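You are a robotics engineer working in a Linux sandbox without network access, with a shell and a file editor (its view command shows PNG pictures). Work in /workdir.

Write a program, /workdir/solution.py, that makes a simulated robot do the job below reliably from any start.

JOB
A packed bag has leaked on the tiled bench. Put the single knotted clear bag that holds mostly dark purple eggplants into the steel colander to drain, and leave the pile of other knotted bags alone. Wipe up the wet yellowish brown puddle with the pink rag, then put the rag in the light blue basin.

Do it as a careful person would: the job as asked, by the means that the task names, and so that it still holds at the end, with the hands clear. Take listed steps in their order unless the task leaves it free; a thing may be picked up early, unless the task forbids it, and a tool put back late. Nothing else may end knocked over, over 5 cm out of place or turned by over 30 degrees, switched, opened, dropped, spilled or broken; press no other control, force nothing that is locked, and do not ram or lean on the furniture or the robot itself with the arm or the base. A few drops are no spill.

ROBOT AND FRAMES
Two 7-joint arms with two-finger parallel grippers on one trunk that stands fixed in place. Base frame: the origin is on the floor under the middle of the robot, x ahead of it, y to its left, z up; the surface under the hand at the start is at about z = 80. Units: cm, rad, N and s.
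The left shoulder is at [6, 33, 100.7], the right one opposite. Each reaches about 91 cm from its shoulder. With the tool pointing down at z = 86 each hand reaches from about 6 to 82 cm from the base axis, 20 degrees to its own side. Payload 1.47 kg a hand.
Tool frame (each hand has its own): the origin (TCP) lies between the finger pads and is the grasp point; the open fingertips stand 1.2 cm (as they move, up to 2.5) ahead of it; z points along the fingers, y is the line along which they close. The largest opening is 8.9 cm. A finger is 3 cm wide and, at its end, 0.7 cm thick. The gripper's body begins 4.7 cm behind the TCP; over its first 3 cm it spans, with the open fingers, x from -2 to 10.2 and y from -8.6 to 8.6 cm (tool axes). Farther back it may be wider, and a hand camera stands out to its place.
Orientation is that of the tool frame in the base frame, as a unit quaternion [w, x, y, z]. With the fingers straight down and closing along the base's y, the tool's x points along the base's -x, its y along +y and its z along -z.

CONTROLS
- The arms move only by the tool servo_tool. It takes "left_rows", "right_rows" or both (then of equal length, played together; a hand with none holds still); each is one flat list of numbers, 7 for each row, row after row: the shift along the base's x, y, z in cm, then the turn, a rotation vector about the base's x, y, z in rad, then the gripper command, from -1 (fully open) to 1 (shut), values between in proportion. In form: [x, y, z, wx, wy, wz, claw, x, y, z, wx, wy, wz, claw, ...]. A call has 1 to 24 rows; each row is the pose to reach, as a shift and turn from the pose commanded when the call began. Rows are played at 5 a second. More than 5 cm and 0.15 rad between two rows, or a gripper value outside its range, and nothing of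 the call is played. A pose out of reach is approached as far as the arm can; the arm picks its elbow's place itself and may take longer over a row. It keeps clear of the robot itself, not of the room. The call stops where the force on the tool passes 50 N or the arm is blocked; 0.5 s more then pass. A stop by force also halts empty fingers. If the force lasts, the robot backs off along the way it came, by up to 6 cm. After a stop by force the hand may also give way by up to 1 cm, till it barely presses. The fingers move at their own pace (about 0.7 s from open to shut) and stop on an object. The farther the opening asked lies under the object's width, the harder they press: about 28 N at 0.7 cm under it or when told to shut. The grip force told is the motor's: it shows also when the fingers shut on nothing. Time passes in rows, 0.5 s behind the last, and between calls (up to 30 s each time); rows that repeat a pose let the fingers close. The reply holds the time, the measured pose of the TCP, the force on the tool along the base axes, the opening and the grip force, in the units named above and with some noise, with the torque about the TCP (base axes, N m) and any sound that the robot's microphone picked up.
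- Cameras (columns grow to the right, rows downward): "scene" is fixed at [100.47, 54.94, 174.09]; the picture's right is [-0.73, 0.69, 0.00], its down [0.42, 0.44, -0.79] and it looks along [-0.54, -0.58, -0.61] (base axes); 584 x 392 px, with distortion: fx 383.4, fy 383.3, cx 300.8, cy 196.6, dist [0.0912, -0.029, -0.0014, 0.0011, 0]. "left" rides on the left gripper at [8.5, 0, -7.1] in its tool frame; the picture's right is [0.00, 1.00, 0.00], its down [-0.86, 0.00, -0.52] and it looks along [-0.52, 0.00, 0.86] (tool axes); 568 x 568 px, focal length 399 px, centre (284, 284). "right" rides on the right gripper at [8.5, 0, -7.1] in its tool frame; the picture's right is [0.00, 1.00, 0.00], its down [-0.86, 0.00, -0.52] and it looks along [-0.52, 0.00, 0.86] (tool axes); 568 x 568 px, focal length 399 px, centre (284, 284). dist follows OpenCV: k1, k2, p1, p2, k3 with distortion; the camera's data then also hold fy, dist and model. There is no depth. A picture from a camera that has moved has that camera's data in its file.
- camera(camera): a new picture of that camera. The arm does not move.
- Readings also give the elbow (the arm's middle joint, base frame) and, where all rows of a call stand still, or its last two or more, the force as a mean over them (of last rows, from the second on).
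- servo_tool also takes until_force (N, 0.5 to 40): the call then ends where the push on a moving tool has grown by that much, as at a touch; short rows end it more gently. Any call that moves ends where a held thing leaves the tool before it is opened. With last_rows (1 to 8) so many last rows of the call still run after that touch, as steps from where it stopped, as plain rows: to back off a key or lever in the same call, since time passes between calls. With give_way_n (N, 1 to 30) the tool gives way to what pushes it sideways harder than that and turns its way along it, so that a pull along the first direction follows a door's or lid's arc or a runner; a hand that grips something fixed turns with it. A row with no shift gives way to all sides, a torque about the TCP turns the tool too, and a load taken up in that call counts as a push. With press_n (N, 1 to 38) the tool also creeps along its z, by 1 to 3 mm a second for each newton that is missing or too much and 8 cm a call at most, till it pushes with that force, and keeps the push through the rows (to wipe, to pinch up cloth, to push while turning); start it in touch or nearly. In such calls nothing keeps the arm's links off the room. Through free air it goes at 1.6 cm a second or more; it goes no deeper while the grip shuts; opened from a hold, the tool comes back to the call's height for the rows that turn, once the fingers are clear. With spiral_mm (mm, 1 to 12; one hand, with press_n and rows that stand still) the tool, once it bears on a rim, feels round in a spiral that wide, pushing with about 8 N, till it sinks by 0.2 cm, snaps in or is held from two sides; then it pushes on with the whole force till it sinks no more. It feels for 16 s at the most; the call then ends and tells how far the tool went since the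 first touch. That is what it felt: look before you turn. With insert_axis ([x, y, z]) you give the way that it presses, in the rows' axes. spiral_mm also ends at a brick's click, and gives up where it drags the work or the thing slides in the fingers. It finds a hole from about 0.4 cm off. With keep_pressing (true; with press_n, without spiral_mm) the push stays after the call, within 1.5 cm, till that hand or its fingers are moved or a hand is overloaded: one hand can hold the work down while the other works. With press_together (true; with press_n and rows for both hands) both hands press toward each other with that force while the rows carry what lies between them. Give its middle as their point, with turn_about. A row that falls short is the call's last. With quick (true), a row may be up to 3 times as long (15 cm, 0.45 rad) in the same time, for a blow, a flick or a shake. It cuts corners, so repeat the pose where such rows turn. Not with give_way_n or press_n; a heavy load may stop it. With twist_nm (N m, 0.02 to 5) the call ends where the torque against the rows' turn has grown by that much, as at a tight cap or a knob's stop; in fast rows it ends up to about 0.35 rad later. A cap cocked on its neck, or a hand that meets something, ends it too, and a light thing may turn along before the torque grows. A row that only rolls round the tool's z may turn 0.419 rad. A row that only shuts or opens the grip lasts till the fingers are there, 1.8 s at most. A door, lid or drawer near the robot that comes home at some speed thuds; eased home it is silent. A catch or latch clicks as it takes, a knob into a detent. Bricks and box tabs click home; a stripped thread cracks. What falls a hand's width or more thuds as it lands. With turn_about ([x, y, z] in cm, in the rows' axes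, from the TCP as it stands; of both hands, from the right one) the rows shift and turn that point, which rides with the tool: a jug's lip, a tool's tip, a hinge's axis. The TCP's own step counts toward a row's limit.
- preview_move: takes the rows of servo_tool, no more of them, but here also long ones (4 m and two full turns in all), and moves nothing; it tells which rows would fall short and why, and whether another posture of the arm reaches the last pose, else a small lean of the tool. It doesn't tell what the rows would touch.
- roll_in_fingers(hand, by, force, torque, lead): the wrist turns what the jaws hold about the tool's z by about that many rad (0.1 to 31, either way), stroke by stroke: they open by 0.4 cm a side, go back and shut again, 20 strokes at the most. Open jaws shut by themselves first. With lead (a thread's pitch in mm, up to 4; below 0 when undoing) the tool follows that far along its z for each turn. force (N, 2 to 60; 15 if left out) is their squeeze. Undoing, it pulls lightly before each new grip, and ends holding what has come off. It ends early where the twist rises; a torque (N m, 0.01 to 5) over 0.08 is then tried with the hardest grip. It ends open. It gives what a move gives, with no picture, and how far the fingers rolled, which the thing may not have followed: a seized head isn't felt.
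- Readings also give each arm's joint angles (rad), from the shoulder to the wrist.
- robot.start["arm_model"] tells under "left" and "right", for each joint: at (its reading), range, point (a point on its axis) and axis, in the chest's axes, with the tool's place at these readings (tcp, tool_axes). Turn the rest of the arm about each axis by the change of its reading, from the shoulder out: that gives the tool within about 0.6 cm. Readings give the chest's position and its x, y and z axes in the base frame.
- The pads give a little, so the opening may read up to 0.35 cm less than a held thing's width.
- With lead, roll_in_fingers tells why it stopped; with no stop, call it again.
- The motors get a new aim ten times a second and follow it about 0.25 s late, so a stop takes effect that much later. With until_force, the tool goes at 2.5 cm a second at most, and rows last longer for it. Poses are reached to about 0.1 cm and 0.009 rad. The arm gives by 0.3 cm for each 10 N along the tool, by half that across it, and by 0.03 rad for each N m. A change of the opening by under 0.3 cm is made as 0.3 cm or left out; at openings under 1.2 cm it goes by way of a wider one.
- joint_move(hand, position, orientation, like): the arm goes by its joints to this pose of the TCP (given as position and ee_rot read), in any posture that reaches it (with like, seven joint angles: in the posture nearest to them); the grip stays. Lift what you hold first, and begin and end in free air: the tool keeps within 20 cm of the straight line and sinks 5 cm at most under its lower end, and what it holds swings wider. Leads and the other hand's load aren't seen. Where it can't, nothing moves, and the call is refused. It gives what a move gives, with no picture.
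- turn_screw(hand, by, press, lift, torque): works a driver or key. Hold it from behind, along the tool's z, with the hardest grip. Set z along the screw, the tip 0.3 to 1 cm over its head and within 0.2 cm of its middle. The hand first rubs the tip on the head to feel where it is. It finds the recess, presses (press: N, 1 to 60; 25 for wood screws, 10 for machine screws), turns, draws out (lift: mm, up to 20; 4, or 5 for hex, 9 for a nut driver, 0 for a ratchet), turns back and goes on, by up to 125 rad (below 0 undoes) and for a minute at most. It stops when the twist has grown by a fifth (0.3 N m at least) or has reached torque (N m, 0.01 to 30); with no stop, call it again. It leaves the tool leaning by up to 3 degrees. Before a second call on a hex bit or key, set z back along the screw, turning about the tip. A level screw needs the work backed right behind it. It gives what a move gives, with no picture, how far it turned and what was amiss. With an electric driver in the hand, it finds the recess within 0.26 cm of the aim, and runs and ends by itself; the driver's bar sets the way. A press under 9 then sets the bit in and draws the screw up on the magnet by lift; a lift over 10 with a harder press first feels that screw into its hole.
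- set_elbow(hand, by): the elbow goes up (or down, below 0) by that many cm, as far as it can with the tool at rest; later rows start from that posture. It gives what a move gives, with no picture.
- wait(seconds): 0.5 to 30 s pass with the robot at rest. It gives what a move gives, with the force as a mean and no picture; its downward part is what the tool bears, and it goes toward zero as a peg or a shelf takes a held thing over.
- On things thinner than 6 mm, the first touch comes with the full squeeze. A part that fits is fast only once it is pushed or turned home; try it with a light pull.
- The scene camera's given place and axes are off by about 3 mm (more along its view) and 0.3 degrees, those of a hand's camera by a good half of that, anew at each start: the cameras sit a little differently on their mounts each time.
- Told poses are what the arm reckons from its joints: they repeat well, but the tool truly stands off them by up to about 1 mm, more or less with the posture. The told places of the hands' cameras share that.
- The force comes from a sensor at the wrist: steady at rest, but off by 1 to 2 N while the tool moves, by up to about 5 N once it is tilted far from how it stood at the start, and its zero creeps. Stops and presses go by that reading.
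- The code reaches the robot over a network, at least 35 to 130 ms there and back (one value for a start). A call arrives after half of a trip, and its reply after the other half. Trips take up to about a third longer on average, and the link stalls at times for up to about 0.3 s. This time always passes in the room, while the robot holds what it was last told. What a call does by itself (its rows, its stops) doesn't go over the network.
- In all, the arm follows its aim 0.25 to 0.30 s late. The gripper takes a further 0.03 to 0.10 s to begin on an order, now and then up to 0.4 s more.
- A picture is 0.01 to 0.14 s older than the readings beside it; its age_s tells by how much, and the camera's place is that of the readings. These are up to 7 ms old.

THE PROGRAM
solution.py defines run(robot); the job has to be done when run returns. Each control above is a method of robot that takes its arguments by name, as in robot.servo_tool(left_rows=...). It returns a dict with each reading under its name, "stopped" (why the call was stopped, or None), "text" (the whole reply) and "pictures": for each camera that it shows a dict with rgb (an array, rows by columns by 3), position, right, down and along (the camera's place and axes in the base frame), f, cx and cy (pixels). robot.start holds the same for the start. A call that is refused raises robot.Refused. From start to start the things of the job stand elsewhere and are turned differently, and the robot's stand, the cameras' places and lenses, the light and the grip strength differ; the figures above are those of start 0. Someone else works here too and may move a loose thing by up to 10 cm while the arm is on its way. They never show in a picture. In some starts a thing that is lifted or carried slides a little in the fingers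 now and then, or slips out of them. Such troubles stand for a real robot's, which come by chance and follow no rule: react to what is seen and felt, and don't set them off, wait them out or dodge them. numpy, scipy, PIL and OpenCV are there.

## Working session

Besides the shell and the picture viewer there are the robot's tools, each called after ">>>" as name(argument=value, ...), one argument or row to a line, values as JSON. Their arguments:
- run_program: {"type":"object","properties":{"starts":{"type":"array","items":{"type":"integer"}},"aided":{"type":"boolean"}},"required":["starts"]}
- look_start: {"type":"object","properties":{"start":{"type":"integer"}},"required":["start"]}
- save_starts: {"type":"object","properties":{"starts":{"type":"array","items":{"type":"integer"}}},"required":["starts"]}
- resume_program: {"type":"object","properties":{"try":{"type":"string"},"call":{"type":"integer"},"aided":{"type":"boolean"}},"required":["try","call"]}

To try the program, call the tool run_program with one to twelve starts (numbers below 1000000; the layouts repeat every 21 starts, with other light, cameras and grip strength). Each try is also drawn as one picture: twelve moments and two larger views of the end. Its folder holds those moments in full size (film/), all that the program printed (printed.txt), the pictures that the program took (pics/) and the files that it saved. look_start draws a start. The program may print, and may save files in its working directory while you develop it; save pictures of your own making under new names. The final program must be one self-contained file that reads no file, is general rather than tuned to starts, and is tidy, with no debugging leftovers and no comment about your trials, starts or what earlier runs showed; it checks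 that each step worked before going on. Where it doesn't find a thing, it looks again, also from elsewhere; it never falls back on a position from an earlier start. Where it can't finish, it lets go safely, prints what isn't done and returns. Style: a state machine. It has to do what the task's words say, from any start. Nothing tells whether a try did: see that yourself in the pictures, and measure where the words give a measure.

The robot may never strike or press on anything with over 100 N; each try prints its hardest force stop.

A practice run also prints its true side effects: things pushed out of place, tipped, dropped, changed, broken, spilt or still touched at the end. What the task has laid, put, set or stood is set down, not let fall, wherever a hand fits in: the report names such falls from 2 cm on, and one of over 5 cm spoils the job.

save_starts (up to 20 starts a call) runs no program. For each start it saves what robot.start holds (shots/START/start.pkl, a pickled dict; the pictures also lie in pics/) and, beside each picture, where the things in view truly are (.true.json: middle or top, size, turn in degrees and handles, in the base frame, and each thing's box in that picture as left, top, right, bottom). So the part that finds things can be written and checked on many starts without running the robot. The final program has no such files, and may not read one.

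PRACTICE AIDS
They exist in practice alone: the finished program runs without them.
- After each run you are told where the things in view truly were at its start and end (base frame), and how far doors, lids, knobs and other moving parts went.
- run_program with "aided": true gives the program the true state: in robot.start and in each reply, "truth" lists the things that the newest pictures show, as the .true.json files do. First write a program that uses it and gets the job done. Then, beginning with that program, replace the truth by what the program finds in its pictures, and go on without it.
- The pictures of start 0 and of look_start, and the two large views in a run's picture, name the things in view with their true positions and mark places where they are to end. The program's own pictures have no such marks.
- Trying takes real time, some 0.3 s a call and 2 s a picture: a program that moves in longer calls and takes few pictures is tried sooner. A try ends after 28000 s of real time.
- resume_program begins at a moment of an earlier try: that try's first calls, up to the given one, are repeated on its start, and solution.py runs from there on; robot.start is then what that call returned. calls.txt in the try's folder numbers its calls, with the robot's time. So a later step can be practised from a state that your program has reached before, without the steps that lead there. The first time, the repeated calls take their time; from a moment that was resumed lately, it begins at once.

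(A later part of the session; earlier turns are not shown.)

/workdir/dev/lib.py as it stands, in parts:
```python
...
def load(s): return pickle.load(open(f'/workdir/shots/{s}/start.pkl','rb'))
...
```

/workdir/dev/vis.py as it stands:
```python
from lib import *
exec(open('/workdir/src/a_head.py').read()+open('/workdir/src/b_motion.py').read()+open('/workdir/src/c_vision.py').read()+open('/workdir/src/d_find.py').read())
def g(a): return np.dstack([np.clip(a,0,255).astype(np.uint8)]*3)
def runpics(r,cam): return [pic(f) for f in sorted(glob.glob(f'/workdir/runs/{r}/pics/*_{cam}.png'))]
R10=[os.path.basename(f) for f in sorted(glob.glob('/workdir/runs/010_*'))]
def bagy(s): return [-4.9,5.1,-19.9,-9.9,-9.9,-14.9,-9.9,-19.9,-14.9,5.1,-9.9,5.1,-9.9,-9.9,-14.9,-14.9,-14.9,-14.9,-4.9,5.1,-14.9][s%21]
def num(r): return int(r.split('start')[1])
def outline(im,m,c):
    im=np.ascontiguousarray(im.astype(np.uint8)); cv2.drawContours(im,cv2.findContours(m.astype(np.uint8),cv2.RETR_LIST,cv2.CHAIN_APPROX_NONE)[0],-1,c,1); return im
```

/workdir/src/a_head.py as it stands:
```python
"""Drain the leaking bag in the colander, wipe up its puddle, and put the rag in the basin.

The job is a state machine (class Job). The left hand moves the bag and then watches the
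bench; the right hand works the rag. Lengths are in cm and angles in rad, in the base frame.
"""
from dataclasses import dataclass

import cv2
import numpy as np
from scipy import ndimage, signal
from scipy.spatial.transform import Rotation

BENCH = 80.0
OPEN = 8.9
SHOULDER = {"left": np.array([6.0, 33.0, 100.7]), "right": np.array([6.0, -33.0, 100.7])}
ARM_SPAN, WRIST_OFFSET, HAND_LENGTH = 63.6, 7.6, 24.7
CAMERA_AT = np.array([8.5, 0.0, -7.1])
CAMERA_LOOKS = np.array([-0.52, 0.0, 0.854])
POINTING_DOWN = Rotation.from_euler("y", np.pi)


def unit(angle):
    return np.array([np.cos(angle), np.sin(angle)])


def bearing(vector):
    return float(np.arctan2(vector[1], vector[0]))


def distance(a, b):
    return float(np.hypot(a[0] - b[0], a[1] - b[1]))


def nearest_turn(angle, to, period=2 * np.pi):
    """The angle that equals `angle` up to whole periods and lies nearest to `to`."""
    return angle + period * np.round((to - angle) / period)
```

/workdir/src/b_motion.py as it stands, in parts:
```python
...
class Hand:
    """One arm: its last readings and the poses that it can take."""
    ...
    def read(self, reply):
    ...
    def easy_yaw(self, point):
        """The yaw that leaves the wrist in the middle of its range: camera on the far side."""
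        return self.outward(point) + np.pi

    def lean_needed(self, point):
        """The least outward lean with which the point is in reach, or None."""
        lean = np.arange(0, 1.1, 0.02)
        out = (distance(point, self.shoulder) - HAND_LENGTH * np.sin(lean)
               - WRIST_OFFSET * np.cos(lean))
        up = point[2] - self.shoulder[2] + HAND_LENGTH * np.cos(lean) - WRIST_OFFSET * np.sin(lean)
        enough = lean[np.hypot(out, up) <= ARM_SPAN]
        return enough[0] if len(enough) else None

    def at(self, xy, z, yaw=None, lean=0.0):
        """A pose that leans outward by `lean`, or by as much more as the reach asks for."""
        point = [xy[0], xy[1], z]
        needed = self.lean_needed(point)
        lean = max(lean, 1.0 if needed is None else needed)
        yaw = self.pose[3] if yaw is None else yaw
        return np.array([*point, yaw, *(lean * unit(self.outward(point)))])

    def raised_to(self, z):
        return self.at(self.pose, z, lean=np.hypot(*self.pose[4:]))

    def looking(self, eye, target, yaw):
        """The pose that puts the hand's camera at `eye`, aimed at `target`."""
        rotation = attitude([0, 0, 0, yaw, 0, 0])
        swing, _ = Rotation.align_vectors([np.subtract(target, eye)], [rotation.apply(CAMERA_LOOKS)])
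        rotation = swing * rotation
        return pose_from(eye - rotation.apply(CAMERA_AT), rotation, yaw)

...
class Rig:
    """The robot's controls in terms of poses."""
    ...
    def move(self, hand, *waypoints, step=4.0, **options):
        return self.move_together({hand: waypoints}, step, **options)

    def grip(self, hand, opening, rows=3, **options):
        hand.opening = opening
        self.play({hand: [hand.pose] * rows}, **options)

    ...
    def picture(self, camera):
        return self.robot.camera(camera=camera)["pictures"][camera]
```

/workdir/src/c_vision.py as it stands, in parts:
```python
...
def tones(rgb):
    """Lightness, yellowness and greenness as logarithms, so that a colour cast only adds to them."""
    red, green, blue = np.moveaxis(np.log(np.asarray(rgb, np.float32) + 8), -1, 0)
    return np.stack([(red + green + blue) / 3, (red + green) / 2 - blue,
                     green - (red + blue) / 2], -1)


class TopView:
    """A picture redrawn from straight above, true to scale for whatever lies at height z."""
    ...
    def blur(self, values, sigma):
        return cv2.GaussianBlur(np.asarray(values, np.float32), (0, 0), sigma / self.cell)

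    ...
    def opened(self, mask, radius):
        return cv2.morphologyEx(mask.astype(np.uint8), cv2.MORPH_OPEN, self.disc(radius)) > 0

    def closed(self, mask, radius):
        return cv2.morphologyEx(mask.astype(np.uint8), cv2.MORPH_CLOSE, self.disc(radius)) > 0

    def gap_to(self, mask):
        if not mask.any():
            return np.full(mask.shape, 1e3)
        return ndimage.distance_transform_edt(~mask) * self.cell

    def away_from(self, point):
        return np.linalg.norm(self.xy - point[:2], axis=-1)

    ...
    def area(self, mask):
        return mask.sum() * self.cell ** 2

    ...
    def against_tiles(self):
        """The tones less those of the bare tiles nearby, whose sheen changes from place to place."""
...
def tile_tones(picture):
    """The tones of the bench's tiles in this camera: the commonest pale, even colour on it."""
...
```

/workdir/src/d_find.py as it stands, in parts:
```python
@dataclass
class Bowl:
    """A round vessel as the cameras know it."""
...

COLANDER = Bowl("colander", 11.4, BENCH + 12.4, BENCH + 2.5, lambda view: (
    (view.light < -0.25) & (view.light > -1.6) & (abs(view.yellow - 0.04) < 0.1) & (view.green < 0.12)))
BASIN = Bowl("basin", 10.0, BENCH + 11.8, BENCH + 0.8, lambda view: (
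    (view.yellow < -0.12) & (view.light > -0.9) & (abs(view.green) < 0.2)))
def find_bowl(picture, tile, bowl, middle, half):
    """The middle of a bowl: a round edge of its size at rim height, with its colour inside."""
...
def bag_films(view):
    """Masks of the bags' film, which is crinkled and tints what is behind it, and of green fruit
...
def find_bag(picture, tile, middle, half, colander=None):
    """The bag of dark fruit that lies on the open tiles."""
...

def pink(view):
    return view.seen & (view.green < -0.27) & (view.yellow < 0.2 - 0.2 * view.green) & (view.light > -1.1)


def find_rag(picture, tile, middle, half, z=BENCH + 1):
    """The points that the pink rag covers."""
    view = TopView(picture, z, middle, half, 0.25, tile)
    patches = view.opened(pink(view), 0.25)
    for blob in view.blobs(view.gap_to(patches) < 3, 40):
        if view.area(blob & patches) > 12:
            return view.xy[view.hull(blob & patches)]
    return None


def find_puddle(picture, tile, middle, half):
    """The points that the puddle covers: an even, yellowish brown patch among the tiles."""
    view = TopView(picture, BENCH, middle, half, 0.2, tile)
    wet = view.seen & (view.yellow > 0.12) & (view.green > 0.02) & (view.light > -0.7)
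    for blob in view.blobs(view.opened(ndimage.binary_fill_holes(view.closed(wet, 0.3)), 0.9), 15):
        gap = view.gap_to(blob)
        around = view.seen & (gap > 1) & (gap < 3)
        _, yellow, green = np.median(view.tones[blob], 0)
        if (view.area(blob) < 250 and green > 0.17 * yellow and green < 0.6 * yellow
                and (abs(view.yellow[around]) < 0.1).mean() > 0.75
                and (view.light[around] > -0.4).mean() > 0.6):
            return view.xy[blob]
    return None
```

View /workdir/dev/s0.png

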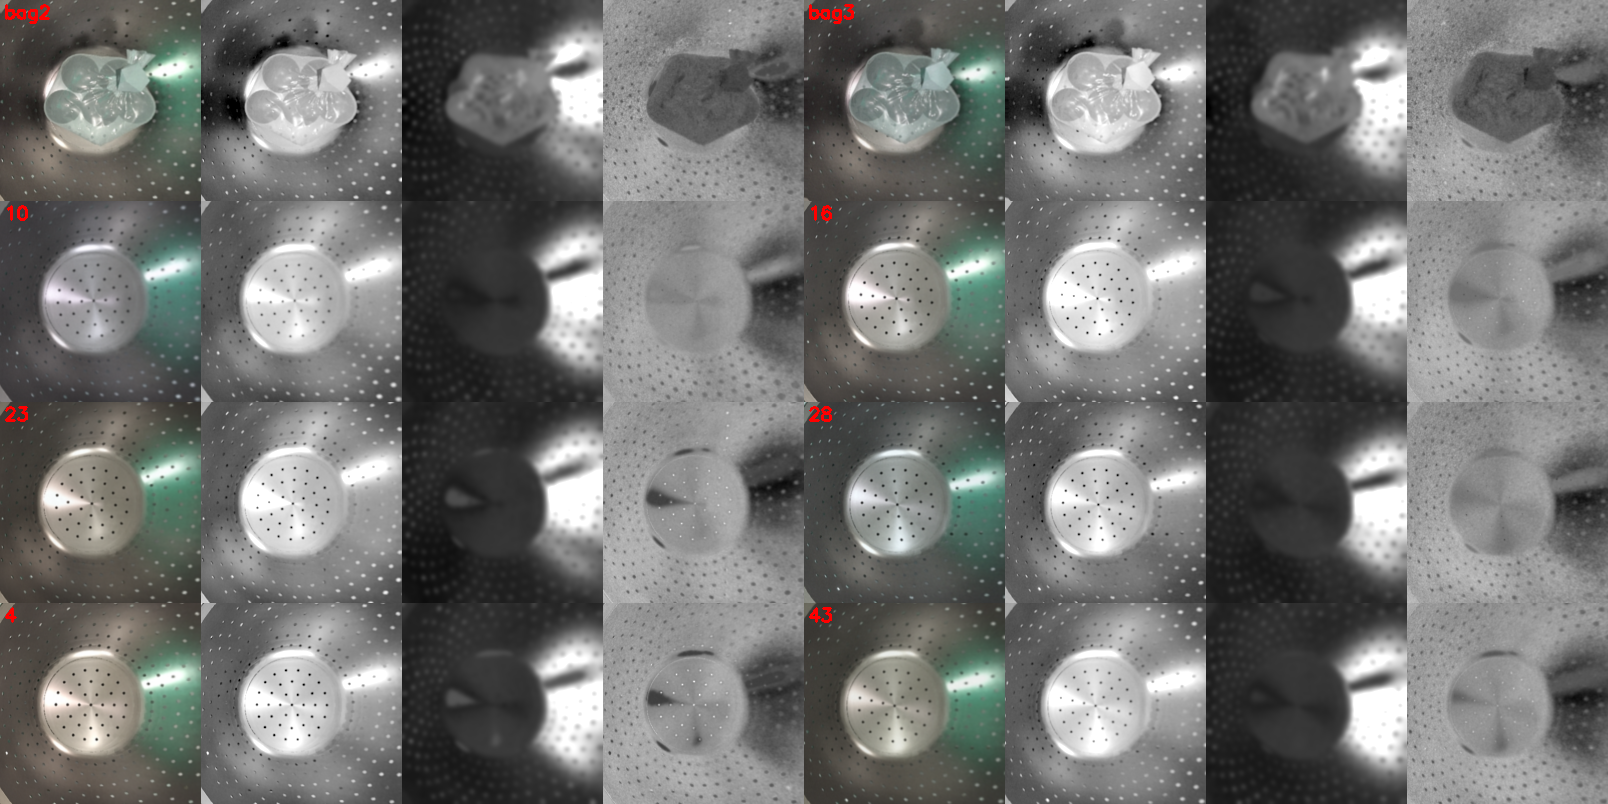

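```bash
cd /workdir; python - <<'E'
p='src/d_find.py'; s=open(p).read()
s=s.replace('Bowl("colander", 11.4,','Bowl("colander", 11.1,').replace('Bowl("basin", 10.0,','Bowl("basin", 9.7,')
s=s.replace('''def pink(view):''','''def bag_lies_in(picture, tile, colander):
    """Whether a wide patch of film covers the steel inside the colander."""
    view = TopView(picture, COLANDER.floor + 2, colander, 10, 0.15, tile)
    tint = view.blur(view.green - view.yellow / 2, 0.3)
    film = view.seen & (tint > -0.025) & (tint < 0.09) & (view.blur(view.light, 0.3) > -0.7)
    return view.area(view.opened(view.closed(film, 0.3), 2) & (view.away_from(colander) < 8.5)) > 25


def pink(view):''')
s=s.replace('''def find_puddle(''','''def pink_at_fingertips(picture, tile):
    """Whether the hand's camera sees the rag just ahead of the shut fingers."""
    _, _, green = np.moveaxis(tones(picture["rgb"][170:400, 150:420]) - tile, -1, 0)
    return (green < -0.2).mean() > 0.04


def find_puddle(''')
s+='''

class Spill:
    """What is wet on the tiles around a place, and what lies there that the rag must spare."""

    def __init__(self, picture, tile, middle):
        view = self.view = TopView(picture, BENCH, middle, 17, 0.125, tile)
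        light, yellow, green = view.against_tiles()
        warmth = view.blur(yellow - 3.3 * green, 0.15)
        self.cloth = view.opened(view.seen & (warmth > 0.08) & (yellow > 0.03), 0.8)
        film, greens, _ = bag_films(TopView(picture, BENCH + 1.5, middle, 17, view.cell, tile))
        self.bags = film & (view.gap_to(greens) < 3.5)
        stain = view.blur(yellow, 0.1)
        self.wet = view.opened(
            view.seen & (stain > 0.04) & (warmth < 0.08) & (light < -0.02) & (light > -0.3 - 1.5 * stain)
            & (view.gap_to(self.cloth) > 0.4) & ~self.bags & (view.away_from(middle) < 12), 0.125)
        self.area = view.area(self.wet)
'''
open(p,'w').write(s)
E
cat > src/e_job.py <<'E'


# ---------------------------------------------------------------------------------- planning

def bowl_intrusion(xy, yaw, span, middle, bowl):
    """How far the body of a lowered gripper, `span` to each side, would reach into a bowl."""
    ahead, aside = unit(yaw), unit(yaw + np.pi / 2)
    corners = [(-10.2, 3), (-10.2, -3), (-2, span), (-2, -span), (2, span), (2, -span), (4.5, 0)]
    gaps = [np.linalg.norm(xy + a * ahead + b * aside - middle, axis=-1) for a, b in corners]
    return np.maximum(0, bowl.radius + 2 - np.min(gaps, 0))


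def plan_grasp(hand, middle, across, neighbours, bowls):
    """Place and yaw to close across a thing, with the fingers and the body clear of the rest."""
    easy = hand.easy_yaw(middle)
    square = nearest_turn(across + np.pi / 2, easy, np.pi)

    def cost(choice):
        shift, turn, flip = choice
        yaw = square + turn + flip
        xy = middle + shift * unit(yaw)
        pads = [xy + side * unit(yaw + np.pi / 2) + along * unit(yaw)
                for side in (-4.8, 4.8) for along in (-1.2, 0, 1.2)]
        room = cdist(pads, neighbours).min() if len(neighbours) else np.inf
        return (0.5 * abs(shift) + 3 * abs(turn) + 0.1 * abs(yaw - easy) + 2 * max(0, 2 - room)
                + 50 * (abs(yaw - easy) > 2.2)
                + 5 * sum(bowl_intrusion(xy, yaw, 8.6, *bowl) for bowl in bowls))

    shift, turn, flip = min(product(np.arange(-4, 5) * 0.3, np.arange(-6, 7) * 0.2,
                                    (-np.pi, 0, np.pi)), key=cost)
    return middle + shift * unit(square + turn + flip), square + turn + flip


def plan_strokes(wet, room, progress):
    """Strokes to and fro over the wet points, lane after lane, kept to the points in `room`."""
    axes = np.array([unit(progress), unit(progress + np.pi / 2)])
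    lane_of, along = (wet @ axes.T).T
    count = int(np.ptp(lane_of) / LANE) + 1
    lanes = (lane_of.min() + lane_of.max()) / 2 + LANE * (np.arange(count) - (count - 1) / 2)
    path = []
    for number, lane in enumerate(lanes):
        covered = along[abs(lane_of - lane) < 0.75 * LANE]
        if len(covered):
            first, last = covered.min() - 0.3, covered.max() + 0.3
            stops = np.linspace(first, last, int(last - first) + 2)
            path += [[lane, stop] for stop in (stops[::-1] if number % 2 else stops)]
    return room[cKDTree(room).query(np.array(path) @ axes)[1]]


# ---------------------------------------------------------------------------------- the job

class Unfinished(Exception):
    """The job cannot be taken any further."""


class Interrupted(Exception):
    """A move ended early, or a hand has lost its load."""


class Job:
    """The state machine. Each state is a method that returns the next one, or None at the end."""

    def __init__(self, robot):
        self.rig = Rig(robot)
        self.left, self.right = self.rig.left, self.rig.right
        self.tile = {camera: tile_tones(picture) for camera, picture in robot.start["pictures"].items()}
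        self.to_do = [BAG_STEP, WIPE_STEP, RAG_STEP]
        self.visits = Counter()
        self.bowls = {}
        self.bag = self.rag = self.puddle = self.spill = None
        self.rounds = 0

    def run(self):
        state = self.survey
        try:
            while state is not None:
                self.visits[state] += 1
                if self.visits[state] > MOST_VISITS:
                    raise Unfinished(f"too many tries to {state.__name__.replace('_', ' ')}")
                try:
                    state = state()
                except (Interrupted, self.rig.robot.Refused):
                    state = self.recover
        except Unfinished as reason:
            print(f"Giving up: {reason}.")
            self.let_go()
        print(f"Not done: {'; '.join(self.to_do)}." if self.to_do else "The job is done.")

    # ------------------------------------------------------------------ looking

    def look(self, camera):
        return self.rig.picture(camera), self.tile[camera]

    def overlook(self, hand, xy, height):
        """The pose that aims a hand's camera at a place, from as nearly above it as it reaches."""
        inward = -unit(hand.outward(xy))
        eye = xy + inward * (2 + max(0, distance(xy, hand.shoulder) - 70))
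        return hand.looking(np.r_[eye, BENCH + height], np.r_[xy, BENCH], hand.easy_yaw(xy))

    def search(self, name, find, hand, use_scene=True):
        """Look for a thing from where the cameras are, then from stations over the bench."""
        for station in (None, *STATIONS[hand.side]):
            if station is not None:
                self.travel(hand, self.overlook(hand, np.array(station), 42))
            for camera in ("scene", hand.side) if use_scene else (hand.side,):
                found = find(*self.look(camera), *BENCH_AREA)
                if found is not None:
                    return found
        raise Unfinished(f"the {name} was not found")

    def see_bowl(self, bowl, camera, half=14):
        """Look for a bowl around its last place; a sighting becomes its new place."""
        middle = find_bowl(*self.look(camera), bowl, self.bowls[bowl], half)
        if middle is not None:
            self.bowls[bowl] = middle
        return middle is not None

    def search_bowl(self, bowl, hand):
        self.bowls[bowl] = self.search(
            bowl.name, lambda picture, tile, *area: find_bowl(picture, tile, bowl, *area), hand)

    def holds_bag(self):
        return self.left.opening < OPEN and self.left.squeeze > 4 and self.left.width > 2

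    def holds_rag(self):
        return self.right.opening == 0 and self.right.width > 0.1

    # ------------------------------------------------------------------ moving

    def go(self, hand, *waypoints, step=4.0, **options):
        loaded = self.holds_bag(), self.holds_rag()
        arrived = self.rig.move(hand, *waypoints, step=step, **options)
        if not arrived or loaded != (self.holds_bag(), self.holds_rag()):
            raise Interrupted

    def travel(self, hand, pose, step=4.0):
        """Go to a pose by a way that passes over everything on the bench."""
        height = RAG_CLEAR if hand is self.right and self.holds_rag() else CLEAR
        route = []
        if hand.pose[2] < height - 1:
            route.append(hand.raised(hand.pose, height))
        if pose[2] < height - 1:
            route.append(hand.raised(pose, height))
        self.go(hand, *route, pose, step=step)

    def lower(self, hand, z, force):
        """Go down to z, or until the hand bears on something; gives the height reached."""
        self.rig.move(hand, np.r_[hand.pose[:2], z, hand.pose[3:]], step=0.5, until_force=force)
        return hand.pose[2]

    def parked(self, hand):
        xy = PARKING[hand.side]
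        return hand.at(xy, BENCH + 38, hand.easy_yaw(xy))

    def into_bowl(self, hand, bowl, z):
        """A pose over a bowl's middle, tilted so that the hand's camera stays clear of the rim."""
        middle, yaw = self.bowls[bowl], hand.pose[3]
        return np.r_[middle + 0.8 * unit(yaw), z, yaw, -0.2 * unit(yaw)]

    def hover_over(self, hand, bowl, high, low, step):
        """Bring a load over a bowl. False if the bowl turns out to stand elsewhere."""
        if not self.see_bowl(bowl, "scene"):
            self.search_bowl(bowl, self.left)
        middle = self.bowls[bowl]
        self.travel(hand, hand.at(middle, high, hand.easy_yaw(middle) if bowl is BASIN else None), step)
        self.see_bowl(bowl, hand.side, 4)
        self.go(hand, self.into_bowl(hand, bowl, low), step=2)
        again = find_bowl(*self.look("scene"), bowl, middle, 14)
        return again is None or distance(again, middle) < 2

    # ------------------------------------------------------------------ states: the bag

    def survey(self):
        for bowl, hand in ((COLANDER, self.left), (BASIN, self.right)):
            self.search_bowl(bowl, hand)
        self.travel(self.right, self.parked(self.right))
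        return self.seek_bag

    def seek_bag(self):
        find = partial(find_bag, colander=self.bowls[COLANDER])
        self.bag = self.search("bag of eggplants", find, self.left, use_scene=False)
        return self.sight_bag

    def see_bag(self):
        return find_bag(*self.look("left"), self.bag.middle, 16, self.bowls[COLANDER])

    def sight_bag(self):
        """Measure the bag from straight above."""
        aim = self.bag.middle
        self.travel(self.left, self.overlook(self.left, aim, 34))
        self.bag = self.see_bag()
        if self.bag is None:
            return self.seek_bag
        return self.grasp_bag if distance(self.bag.middle, aim) < 4 else self.sight_bag

    def grasp_bag(self):
        """Take the bag round its fruit."""
        hand, bag = self.left, self.bag
        self.see_bowl(COLANDER, "scene")
        xy, yaw = plan_grasp(hand, bag.middle, bag.across, bag.neighbours,
                             [(middle, bowl) for bowl, middle in self.bowls.items()])
        self.travel(hand, hand.at(xy, BENCH + 12, yaw))
        near = self.see_bag()
        if (near is None or distance(near.middle, bag.middle) > 2) and self.visits[self.grasp_bag] % 3:
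            self.bag = near or bag
            return self.sight_bag
        self.go(hand, hand.at(xy, BENCH + 9))
        if self.lower(hand, BENCH + 2.8, 8) > BENCH + 4:
            return self.sight_bag
        self.rig.grip(hand, 7.5)
        for opening in (5.5, 4.5, 3.5):
            self.rig.grip(hand, opening)
            if hand.squeeze > 15:
                break
        self.go(hand, hand.at(xy, BENCH + 8), step=0.7)
        return self.carry_bag if self.holds_bag() else self.recover

    def carry_bag(self):
        steady = self.hover_over(self.left, COLANDER, BENCH + 25, COLANDER.rim + 5, 2.5)
        return self.set_bag if steady else self.carry_bag

    def set_bag(self):
        """Lower the bag until the colander bears it, then let go."""
        hand = self.left
        if self.lower(hand, COLANDER.floor + 2.4, 2.5) > COLANDER.floor + 6 and self.holds_bag():
            return self.carry_bag
        self.rig.grip(hand, OPEN, rows=4)
        self.go(hand, hand.raised(hand.pose, COLANDER.rim + 5), step=1.5)
        return self.check_bag

    def check_bag(self):
        hand = self.left
        self.travel(hand, hand.at(self.bowls[COLANDER], BENCH + 25))
        picture, tile = self.look("left")
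        middle = find_bowl(picture, tile, COLANDER, self.bowls[COLANDER], 12)
        if middle is None:
            self.search_bowl(COLANDER, hand)
            return self.check_bag
        self.bowls[COLANDER] = middle
        if not bag_lies_in(picture, tile, middle):
            return self.seek_bag
        self.to_do.remove(BAG_STEP)
        return self.seek_puddle

    # ------------------------------------------------------------------ states: the puddle

    def watch(self, offset):
        """Put the left hand's camera at this offset from the puddle, aimed at it."""
        aim = np.r_[self.puddle.mean(0), BENCH]
        self.travel(self.left, self.left.looking(aim + offset, aim, self.left.outward(aim) + 1.2))

    def seek_puddle(self):
        self.puddle = self.search("puddle", find_puddle, self.left)
        self.watch(WATCH_FAR)
        picture, tile = self.look("left")
        puddle = find_puddle(picture, tile, self.puddle.mean(0), 16)
        if puddle is None:
            return self.seek_puddle
        self.puddle = puddle
        self.spill = Spill(picture, tile, puddle.mean(0))
        return self.seek_rag

    def seek_rag(self):
        self.rag = self.search("pink rag", find_rag, self.right)
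        return self.sight_rag

    def rag_approach(self, back, z):
        """A pose short of the rag from which the hand's camera sees it between the fingers."""
        hand, middle = self.right, self.rag.mean(0)
        lean = hand.lean_needed(np.r_[middle, BENCH + 2]) or 0
        xy = middle - back * min(lean / 0.5, 1) * unit(hand.outward(middle))
        return hand.at(xy, z, hand.easy_yaw(middle), min(lean, 0.6))

    def sight_rag(self):
        aim = self.rag.mean(0)
        self.travel(self.right, self.rag_approach(14, BENCH + 26))
        rag = find_rag(*self.look("right"), aim, 22)
        if rag is None:
            return self.seek_rag
        self.rag = rag
        return self.pinch_rag if distance(rag.mean(0), aim) < 6 else self.sight_rag

    def pinch_rag(self):
        """Press the open fingers on the rag and gather a fold between them."""
        hand, middle = self.right, self.rag.mean(0)
        outward = unit(hand.outward(middle))
        xy = middle - 0.14 * np.ptp(self.rag @ outward) * outward
        pose = hand.at(xy, BENCH + 5, hand.easy_yaw(xy))
        self.go(hand, self.rag_approach(6, BENCH + 13))
        near = find_rag(*self.look("right"), middle, 22)
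        if near is None or distance(near.mean(0), middle) > 3.5:
            return self.sight_rag
        self.go(hand, pose, step=2)
        self.lower(hand, BENCH + 0.8, 4)
        self.rig.grip(hand, 0, rows=6, press_n=6)
        back = np.hypot(*pose[4:]) * outward
        self.rig.move(hand, hand.at(xy - 5 * back, BENCH + 10, lean=np.hypot(*back)),
                      hand.at(xy - 22 * back, RAG_CLEAR, lean=np.hypot(*back)), step=2)
        if self.holds_rag() and pink_at_fingertips(*self.look("right")):
            return self.carry_rag if WIPE_STEP not in self.to_do else self.wipe
        self.rig.grip(hand, OPEN)
        return self.sight_rag

    def wipe(self):
        """One round: let the rag soak where it is wettest, then go over all that is wet, twice."""
        hand, spill, view = self.right, self.spill, self.spill.view
        middle = self.puddle.mean(0)
        self.watch(WATCH_FAR)
        self.see_bowl(BASIN, "scene")
        yaw = hand.easy_yaw(middle) + 0.5
        room = view.xy[(view.gap_to(spill.bags) > 3.2) & (view.gap_to(spill.cloth) > 1.5)
                       & (bowl_intrusion(view.xy, yaw, 6, self.bowls[BASIN], BASIN) == 0)]
        wet = view.xy[spill.wet]
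        if self.rounds < 2:
            wet = np.vstack([wet, self.puddle])
        progress = bearing(middle - view.xy[spill.bags].mean(0)) if spill.bags.any() else 0
        start = room[np.linalg.norm(room - wet.mean(0), axis=1).argmin()]
        self.travel(hand, hand.at(start, BENCH + 7, yaw), step=3)
        if self.lower(hand, BENCH + 2.2, 3) > BENCH + 5.5:
            raise Interrupted
        self.rig.grip(hand, 0, rows=20 if self.rounds == 0 else 5, press_n=WIPE_FORCE)
        for turn in (0, np.pi / 2):
            strokes = [np.r_[xy, hand.pose[2:]] for xy in plan_strokes(wet, room, progress + turn)]
            self.go(hand, *strokes, step=1.3, press_n=WIPE_FORCE)
        self.go(hand, hand.at(middle, hand.pose[2] + 8), step=1.5)
        self.rounds += 1
        return self.inspect

    def inspect(self):
        """Take the rag out of sight and look for what is still wet, from two places."""
        middle = self.puddle.mean(0)
        self.travel(self.right, self.right.at(middle + (10, -11), RAG_CLEAR))
        for offset in (WATCH_FAR, WATCH_NEAR):
            self.watch(offset)
            self.spill = Spill(*self.look("left"), middle)
            if self.rounds < 2 or self.spill.area > (0.2 if self.rounds < 4 else 1):
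                return self.wipe if self.rounds < MOST_ROUNDS else self.carry_rag
        self.to_do.remove(WIPE_STEP)
        return self.carry_rag

    # ------------------------------------------------------------------ states: the rag

    def carry_rag(self):
        self.travel(self.left, self.parked(self.left))
        steady = self.hover_over(self.right, BASIN, RAG_CLEAR + 4, RAG_CLEAR - 1, 3)
        return self.set_rag if steady else self.carry_rag

    def set_rag(self):
        """Lower the rag until it lies heaped on the basin's floor, then let go."""
        hand = self.right
        self.go(hand, self.into_bowl(hand, BASIN, BASIN.rim + 7), step=1.5)
        if self.lower(hand, BASIN.floor + 4.5, 3) > BASIN.floor + 8 and self.holds_rag():
            return self.carry_rag
        self.rig.grip(hand, 5, rows=5)
        self.go(hand, hand.raised(hand.pose, BASIN.rim + 6), step=1.2)
        self.rig.grip(hand, OPEN)
        return self.check_rag

    def check_rag(self):
        hand = self.right
        self.travel(hand, hand.at(self.bowls[BASIN], BENCH + 30))
        self.see_bowl(BASIN, "right")
        rag = find_rag(*self.look("right"), self.bowls[BASIN], 20, BASIN.rim)
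        if rag is None or cdist(rag, [self.bowls[BASIN]]).max() > BASIN.radius + 1:
            return self.seek_rag
        self.to_do.remove(RAG_STEP)
        return self.withdraw

    def withdraw(self):
        for hand in (self.left, self.right):
            self.travel(hand, self.parked(hand))
        return None

    # ------------------------------------------------------------------ trouble

    def recover(self):
        """Rise clear, and take the job up again according to what the hands still hold."""
        for hand, loaded in ((self.left, self.holds_bag()), (self.right, self.holds_rag())):
            if not loaded and hand.opening < OPEN:
                self.rig.grip(hand, OPEN)
            if hand.pose[2] < CLEAR - 1:
                self.rig.move(hand, hand.raised(hand.pose, CLEAR), step=2)
        if BASIN not in self.bowls:
            return self.survey
        if BAG_STEP in self.to_do:
            return self.carry_bag if self.holds_bag() else self.check_bag
        if self.spill is None:
            return self.seek_puddle
        if RAG_STEP not in self.to_do:
            return self.withdraw
        if not self.holds_rag():
            return self.seek_rag
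        return self.inspect if WIPE_STEP in self.to_do else self.carry_rag

    def let_go(self):
        """Set down whatever is still held, on a place that was seen free, and lift the hands."""
        for hand, loaded, place in ((self.left, self.holds_bag(), self.bag and self.bag.middle),
                                    (self.right, self.holds_rag(), self.puddle)):
            with suppress(Interrupted, self.rig.robot.Refused):
                if loaded:
                    self.travel(hand, hand.at(np.reshape(place, (-1, 2)).mean(0), BENCH + 9), 2.5)
                    self.lower(hand, BENCH + 3, 3)
                self.rig.grip(hand, OPEN, rows=4)
                self.travel(hand, self.parked(hand))


def run(robot):
    Job(robot).run()
E
python - <<'E'
p='/workdir/src/a_head.py'; s=open(p).read()
s=s.replace("from dataclasses import dataclass\n","from collections import Counter\nfrom contextlib import suppress\nfrom dataclasses import dataclass\nfrom functools import partial\nfrom itertools import product\n")
s=s.replace("from scipy.spatial.transform","from scipy.spatial import cKDTree\nfrom scipy.spatial.distance import cdist\nfrom scipy.spatial.transform")
s=s.replace('''POINTING_DOWN = Rotation.from_euler("y", np.pi)
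''','''POINTING_DOWN = Rotation.from_euler("y", np.pi)

CLEAR = BENCH + 21          # at this height a hand, empty or with the bag, passes over everything
RAG_CLEAR = BENCH + 30      # and at this one the hanging rag does
BENCH_AREA = (60, -5), (40, 80)
STATIONS = {"left": [(42, 0), (42, -25), (42, 30), (62, 0)],
            "right": [(48, -45), (75, -45), (45, -15), (48, -70)]}
PARKING = {"left": (36, 42), "right": (44, -62)}
WATCH_FAR, WATCH_NEAR = np.array([-3, 26, 32]), np.array([2, 14, 32])

WIPE_FORCE = 5.0
LANE = 2.0
MOST_ROUNDS = 7
MOST_VISITS = 10

BAG_STEP = "put the bag in the colander"
WIPE_STEP = "wipe up the puddle"
RAG_STEP = "put the rag in the basin"
''')
open(p,'w').write(s)
p='/workdir/src/b_motion.py'; s=open(p).read()
old=s[s.index("    def raised_to("):s.index("    def looking(")]
s=s.replace(old,'''    def raised(self, pose, z):
        """The same pose at another height, drawn in toward the shoulder as far as the reach asks."""
        pose = np.r_[pose[:2], z, pose[3:]]
        outward = unit(self.outward(pose))
        while self.stretch(pose, pose[4:] @ outward) > ARM_SPAN + 0.3:
            pose[:2] -= 0.5 * outward
        return pose

''')
old=s[s.index("    def lean_needed("):s.index("    def at(")]
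s=s.replace(old,'''    def stretch(self, point, lean):
        """How far the wrist is from the shoulder, with the hand at a point and leaning outward."""
        out = distance(point, self.shoulder) - HAND_LENGTH * np.sin(lean) - WRIST_OFFSET * np.cos(lean)
        up = point[2] - self.shoulder[2] + HAND_LENGTH * np.cos(lean) - WRIST_OFFSET * np.sin(lean)
        return np.hypot(out, up)

    def lean_needed(self, point):
        """The least outward lean with which the point is in reach."""
        leans = np.arange(0, 1, 0.02)
        return min(leans[self.stretch(point, leans) <= ARM_SPAN], default=1.0)

''')
s=s.replace('''        needed = self.lean_needed(point)
        lean = max(lean, 1.0 if needed is None else needed)
''','''        lean = max(lean, self.lean_needed(point))
''')
open(p,'w').write(s)
p='/workdir/src/d_find.py'; s=open(p).read()
s=s.replace("@dataclass\nclass Bowl","@dataclass(frozen=True)\nclass Bowl")
open(p,'w').write(s)
p='/workdir/src/e_job.py'; s=open(p).read()
s=s.replace("hand.lean_needed(np.r_[middle, BENCH + 2]) or 0","hand.lean_needed(np.r_[middle, BENCH + 2])")
open(p,'w').write(s)
E
head -c 300 src/d_find.py; tail -c 200 src/c_vision.py; python - <<'E'
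import sys; sys.path.insert(0,'/workdir/dev')
from vis import *
h=Hand('right',load(0))
for by in (-19.9,-9.9,5.1):
    for z in (82,85,93,106): print(by,z,round(h.lean_needed([84,by-42,z]),2),round(h.lean_needed([86.5,by-43,z]),2),end=' | ')
h=Hand('left',load(0)); print()
for xy in ((37,-20),(37,-30),(51,49),(50,49)): print(xy,[h.lean_needed([*xy,z]) for z in (83,92,105)])
E
```

```text
@dataclass(frozen=True)
class Bowl:
    """A round vessel as the cameras know it."""
    name: str
    radius: float
    rim: float
    floor: float
    colour: callable


COLANDER = Bowl("colander", 11.1, BENCH + 12.4, BENCH + 2.5, lambda view: (
    (view.light < -0.25) & (view.light > -1.6) & (ab 0)
    for width in (0.08, 0.05, 0.03, 0.03):
        weights = np.exp(-np.square((samples - tile)[:, 1:] / width).sum(1) / 2)
        tile = np.average(samples, 0, weights + 1e-9)
    return tile


-19.9 82 0.58 0.78 | -19.9 85 0.58 0.76 | -19.9 93 0.6 0.76 | -19.9 106 0.76 0.9 | -9.9 82 0.42 0.56 | -9.9 85 0.42 0.56 | -9.9 93 0.46 0.6 | -9.9 106 0.62 0.74 | 5.1 82 0.3 0.44 | 5.1 85 0.32 0.44 | 5.1 93 0.36 0.48 | 5.1 106 0.52 0.64 | 
(37, -20) [np.float64(0.0), np.float64(0.0), np.float64(0.0)]
(37, -30) [np.float64(0.0), np.float64(0.04), np.float64(0.22)]
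(51, 49) [np.float64(0.0), np.float64(0.0), np.float64(0.0)]
(50, 49) [np.float64(0.0), np.float64(0.0), np.float64(0.0)]
```

```bash
cd /workdir; python - <<'E'
p='/workdir/src/e_job.py'; s=open(p).read()
s=s.replace("""        pose = hand.at(xy, BENCH + 5, hand.easy_yaw(xy))
""","""        pose = hand.at(xy, BENCH + 5, hand.easy_yaw(xy), hand.lean_needed(np.r_[xy + 1.5 * outward, BENCH]))
""")
open(p,'w').write(s)
E
cat > src/z_trace.py <<'E'


def _trace():
    log = open("trace.txt", "w")
    clock = {"t": 0, "n": 0}
    def say(*a):
        print(f"{clock['t']:6.1f} #{clock['n']}", *a, file=log, flush=True)
    def short(v):
        if isinstance(v, Bag): return f"Bag{v.middle.round(1)} {nearest_turn(v.across,0,np.pi):.2f}"
        if isinstance(v, np.ndarray): return str(v.round(1)) if v.ndim == 1 else f"pts{v.mean(0).round(1)} {np.ptp(v,axis=0).round(1)}"
        return str(v)
    def wrap_find(name):
        f = globals()[name]
        def g(*a, **k):
            r = f(*a, **k); say("   ", name, a[2].name if name == "find_bowl" else "", short(r)); return r
        globals()[name] = g
    for n in ("find_bowl", "find_bag", "find_rag", "find_puddle", "bag_lies_in", "pink_at_fingertips"): wrap_find(n)
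    note = Rig.note
    def note2(self, reply):
        before = {h: h.pose.copy() for h in (self.left, self.right)}
        note(self, reply); clock["t"] = reply["time"]; clock["n"] += 1
        for h in before:
            if abs(h.pose - before[h]).max() > 0.05 or clock.get(h.side) != round(h.width, 1):
                say("  ", h.side[0], h.pose.round(2).tolist(), "w", h.width, "g", h.squeeze, "fz", h.push, "el", round(h.elbow_height), self.stopped or "")
            clock[h.side] = round(h.width, 1)
    Rig.note = note2
    def picture(self, camera):
        r = self.robot.camera(camera=camera); clock["n"] += 1
        say("  pic", camera, [(t["name"][:7], t["centre"]) for t in r.get("truth", []) if t["name"] != "dotted cloth"])
        return r["pictures"][camera]
    Rig.picture = picture
    init = Spill.__init__
    def init2(self, *a):
        init(self, *a); say("    spill", round(self.area, 2))
        im = np.clip(self.view.rgb, 0, 255).astype(np.uint8).copy()
        for m, c in ((self.wet, (255, 0, 0)), (self.cloth, (0, 0, 255)), (self.bags, (0, 160, 0))):
            cv2.drawContours(im, cv2.findContours(m.astype(np.uint8), cv2.RETR_LIST, cv2.CHAIN_APPROX_NONE)[0], -1, c, 1)
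        cv2.imwrite(f"spill_{clock['n']:03d}.png", im[..., ::-1])
    Spill.__init__ = init2
    import functools
    def wrap_state(name):
        f = getattr(Job, name)
        @functools.wraps(f)
        def g(self):
            say(name.upper()); return f(self)
        setattr(Job, name, g)
    for n in ("survey seek_bag sight_bag grasp_bag carry_bag set_bag check_bag seek_puddle seek_rag sight_rag pinch_rag wipe inspect "
              "carry_rag set_rag check_rag withdraw recover let_go").split():
        if hasattr(Job, n): wrap_state(n)
_trace()
E
cat > make.sh <<'E'
#!/bin/bash
cd /workdir; cat src/a_head.py src/b_motion.py src/c_vision.py src/d_find.py src/e_job.py > solution.py
for f in "$@"; do cat src/$f.py >> solution.py; done
python -c "import ast;ast.parse(open('solution.py').read())"; wc -l solution.py
E
chmod +x make.sh; ./make.sh z_trace
```

```text
933 solution.py
```

>>> run_program(
  starts=[0,2,4,11],
  aided=true,
)

```text
start 0: the program ran to its end; ended at 209 s after 93 calls; force stops 0; side effects: none; picture: runs/011_start0/film.png
truly, at the start (base frame, cm): knotted bag middle [37.8, -4.9, 83.4], turned -89.0 degrees; colander middle [36.0, 27.8, 86.2], turned -16.0 degrees; pink rag middle [86.5, -47.9, 80.9], its own corners [[79.8, -44.4, 80.1], [80.3, -53.7, 80.1], [94.8, -50.4, 80.1], [93.6, -41.1, 80.1]], 46% lying open; small basin middle [48.1, -58.3, 86.0], turned -89.0 degrees; knotted bag middle [32.2, -12.0, 83.9], turned -82.0 degrees; dotted cloth middle [48.0, -56.3, 80.5], its own corners [[62.8, -42.8, 80.1], [64.0, -72.1, 80.1], [32.8, -72.9, 80.1], [32.5, -40.9, 80.1]], 85% lying open
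truly, at the end (base frame, cm): knotted bag middle [36.0, 27.5, 84.6]; colander middle [36.0, 27.8, 86.2], turned -16.0 degrees; pink rag middle [48.7, -58.7, 82.6], its own corners [[45.1, -53.9, 81.8], [45.5, -56.0, 80.5], [50.8, -60.6, 80.8], [50.4, -58.5, 80.5]], 20% lying open; small basin middle [48.1, -58.3, 86.0], turned -89.0 degrees; dotted cloth middle [48.0, -56.3, 80.5], its own corners [[62.8, -42.8, 80.1], [64.0, -72.1, 80.1], [32.8, -72.9, 80.1], [32.5, -40.9, 80.1]], 85% lying open
The job is done.

start 2: the program ran to its end; ended at 251 s after 112 calls; force stops 2, the hardest at 54 N; side effects: none; picture: runs/011_start2/film.png
truly, at the start (base frame, cm): knotted bag middle [37.8, -19.9, 83.4], turned -89.0 degrees; colander middle [37.9, 5.6, 86.2], turned 117.0 degrees; pink rag middle [86.5, -62.9, 80.9], its own corners [[79.8, -59.3, 80.1], [80.3, -68.7, 80.1], [94.8, -65.4, 80.1], [93.6, -56.1, 80.1]], 46% lying open; small basin middle [33.7, -68.1, 86.0], turned 45.0 degrees; knotted bag middle [32.2, -27.0, 83.9], turned -82.0 degrees
truly, at the end (base frame, cm): knotted bag middle [38.0, 6.3, 84.6]; colander middle [37.9, 5.6, 86.2], turned 117.0 degrees; pink rag middle [41.0, -34.4, 81.4], its own corners [[35.3, -38.0, 80.1], [38.6, -37.0, 80.1], [45.0, -36.7, 80.1], [39.8, -31.6, 80.7]], 25% lying open; small basin middle [33.7, -68.1, 86.0], turned 45.0 degrees; dotted cloth middle [32.5, -69.8, 79.6], its own corners [[18.7, -72.7, 69.6], [32.3, -47.0, 80.1], [54.9, -69.1, 80.1], [31.0, -91.5, 80.1]], 79% lying open
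Giving up: too many tries to inspect.
Not done: wipe up the puddle; put the rag in the basin.

start 4: the program ran to its end; ended at 69 s after 60 calls; force stops 0; side effects: none; picture: runs/011_start4/film.png
truly, at the start (base frame, cm): knotted bag middle [37.8, -9.9, 83.4], turned -89.0 degrees; colander middle [45.0, 32.9, 86.2], turned -150.0 degrees; pink rag middle [86.5, -52.9, 80.9], its own corners [[79.8, -49.3, 80.1], [80.3, -58.7, 80.1], [94.8, -55.4, 80.1], [93.6, -46.1, 80.1]], 46% lying open; small basin middle [54.6, -43.9, 86.0], turned 88.0 degrees; knotted bag middle [32.2, -17.0, 83.9], turned -82.0 degrees
truly, at the end (base frame, cm): knotted bag middle [45.2, 32.7, 84.6]; colander middle [45.0, 32.9, 86.2], turned -150.0 degrees; pink rag middle [86.5, -52.9, 80.9], its own corners [[79.8, -49.3, 80.1], [80.3, -58.7, 80.1], [94.8, -55.4, 80.1], [93.6, -46.1, 80.1]], 46% lying open; small basin middle [54.6, -43.9, 86.0], turned 88.0 degrees; dotted cloth middle [54.6, -46.0, 80.5], its own corners [[39.3, -58.8, 80.1], [39.3, -29.3, 80.1], [70.6, -30.0, 80.1], [69.6, -62.0, 80.1]], 86% lying open
Giving up: too many tries to seek puddle.
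Not done: wipe up the puddle; put the rag in the basin.

start 11: the program ran to its end; ended at 266 s after 135 calls; force stops 0; side effects: none; picture: runs/011_start11/film.png
truly, at the start (base frame, cm): knotted bag middle [37.8, 5.1, 83.4], turned -89.0 degrees; colander middle [42.1, 42.1, 86.2], turned 82.0 degrees; pink rag middle [86.5, -37.9, 80.9], its own corners [[79.8, -34.4, 80.1], [80.3, -43.7, 80.1], [94.8, -40.4, 80.1], [93.6, -31.1, 80.1]], 46% lying open; small basin middle [37.2, -38.3, 86.0], turned 165.0 degrees; knotted bag middle [32.2, -2.0, 83.9], turned -82.0 degrees; dotted cloth middle [39.2, -38.8, 80.5], its own corners [[47.9, -56.8, 80.1], [20.2, -49.8, 78.4], [27.5, -19.5, 80.1], [58.3, -28.2, 80.1]], 84% lying open
truly, at the end (base frame, cm): knotted bag middle [42.0, 42.6, 84.6]; colander middle [42.1, 42.1, 86.2], turned 82.0 degrees; pink rag middle [37.9, -36.2, 83.2], its own corners [[36.7, -38.0, 81.6], [36.6, -36.1, 81.4], [40.1, -37.6, 80.8], [37.6, -36.1, 80.5]], 14% lying open; small basin middle [36.6, -37.7, 86.0], turned 168.0 degrees; dotted cloth middle [39.2, -38.8, 80.5], its own corners [[47.9, -56.8, 80.1], [20.2, -49.8, 78.4], [27.4, -19.5, 80.1], [58.4, -28.2, 80.1]], 84% lying open
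Giving up: the pink rag was not found.
Not done: put the rag in the basin.
```

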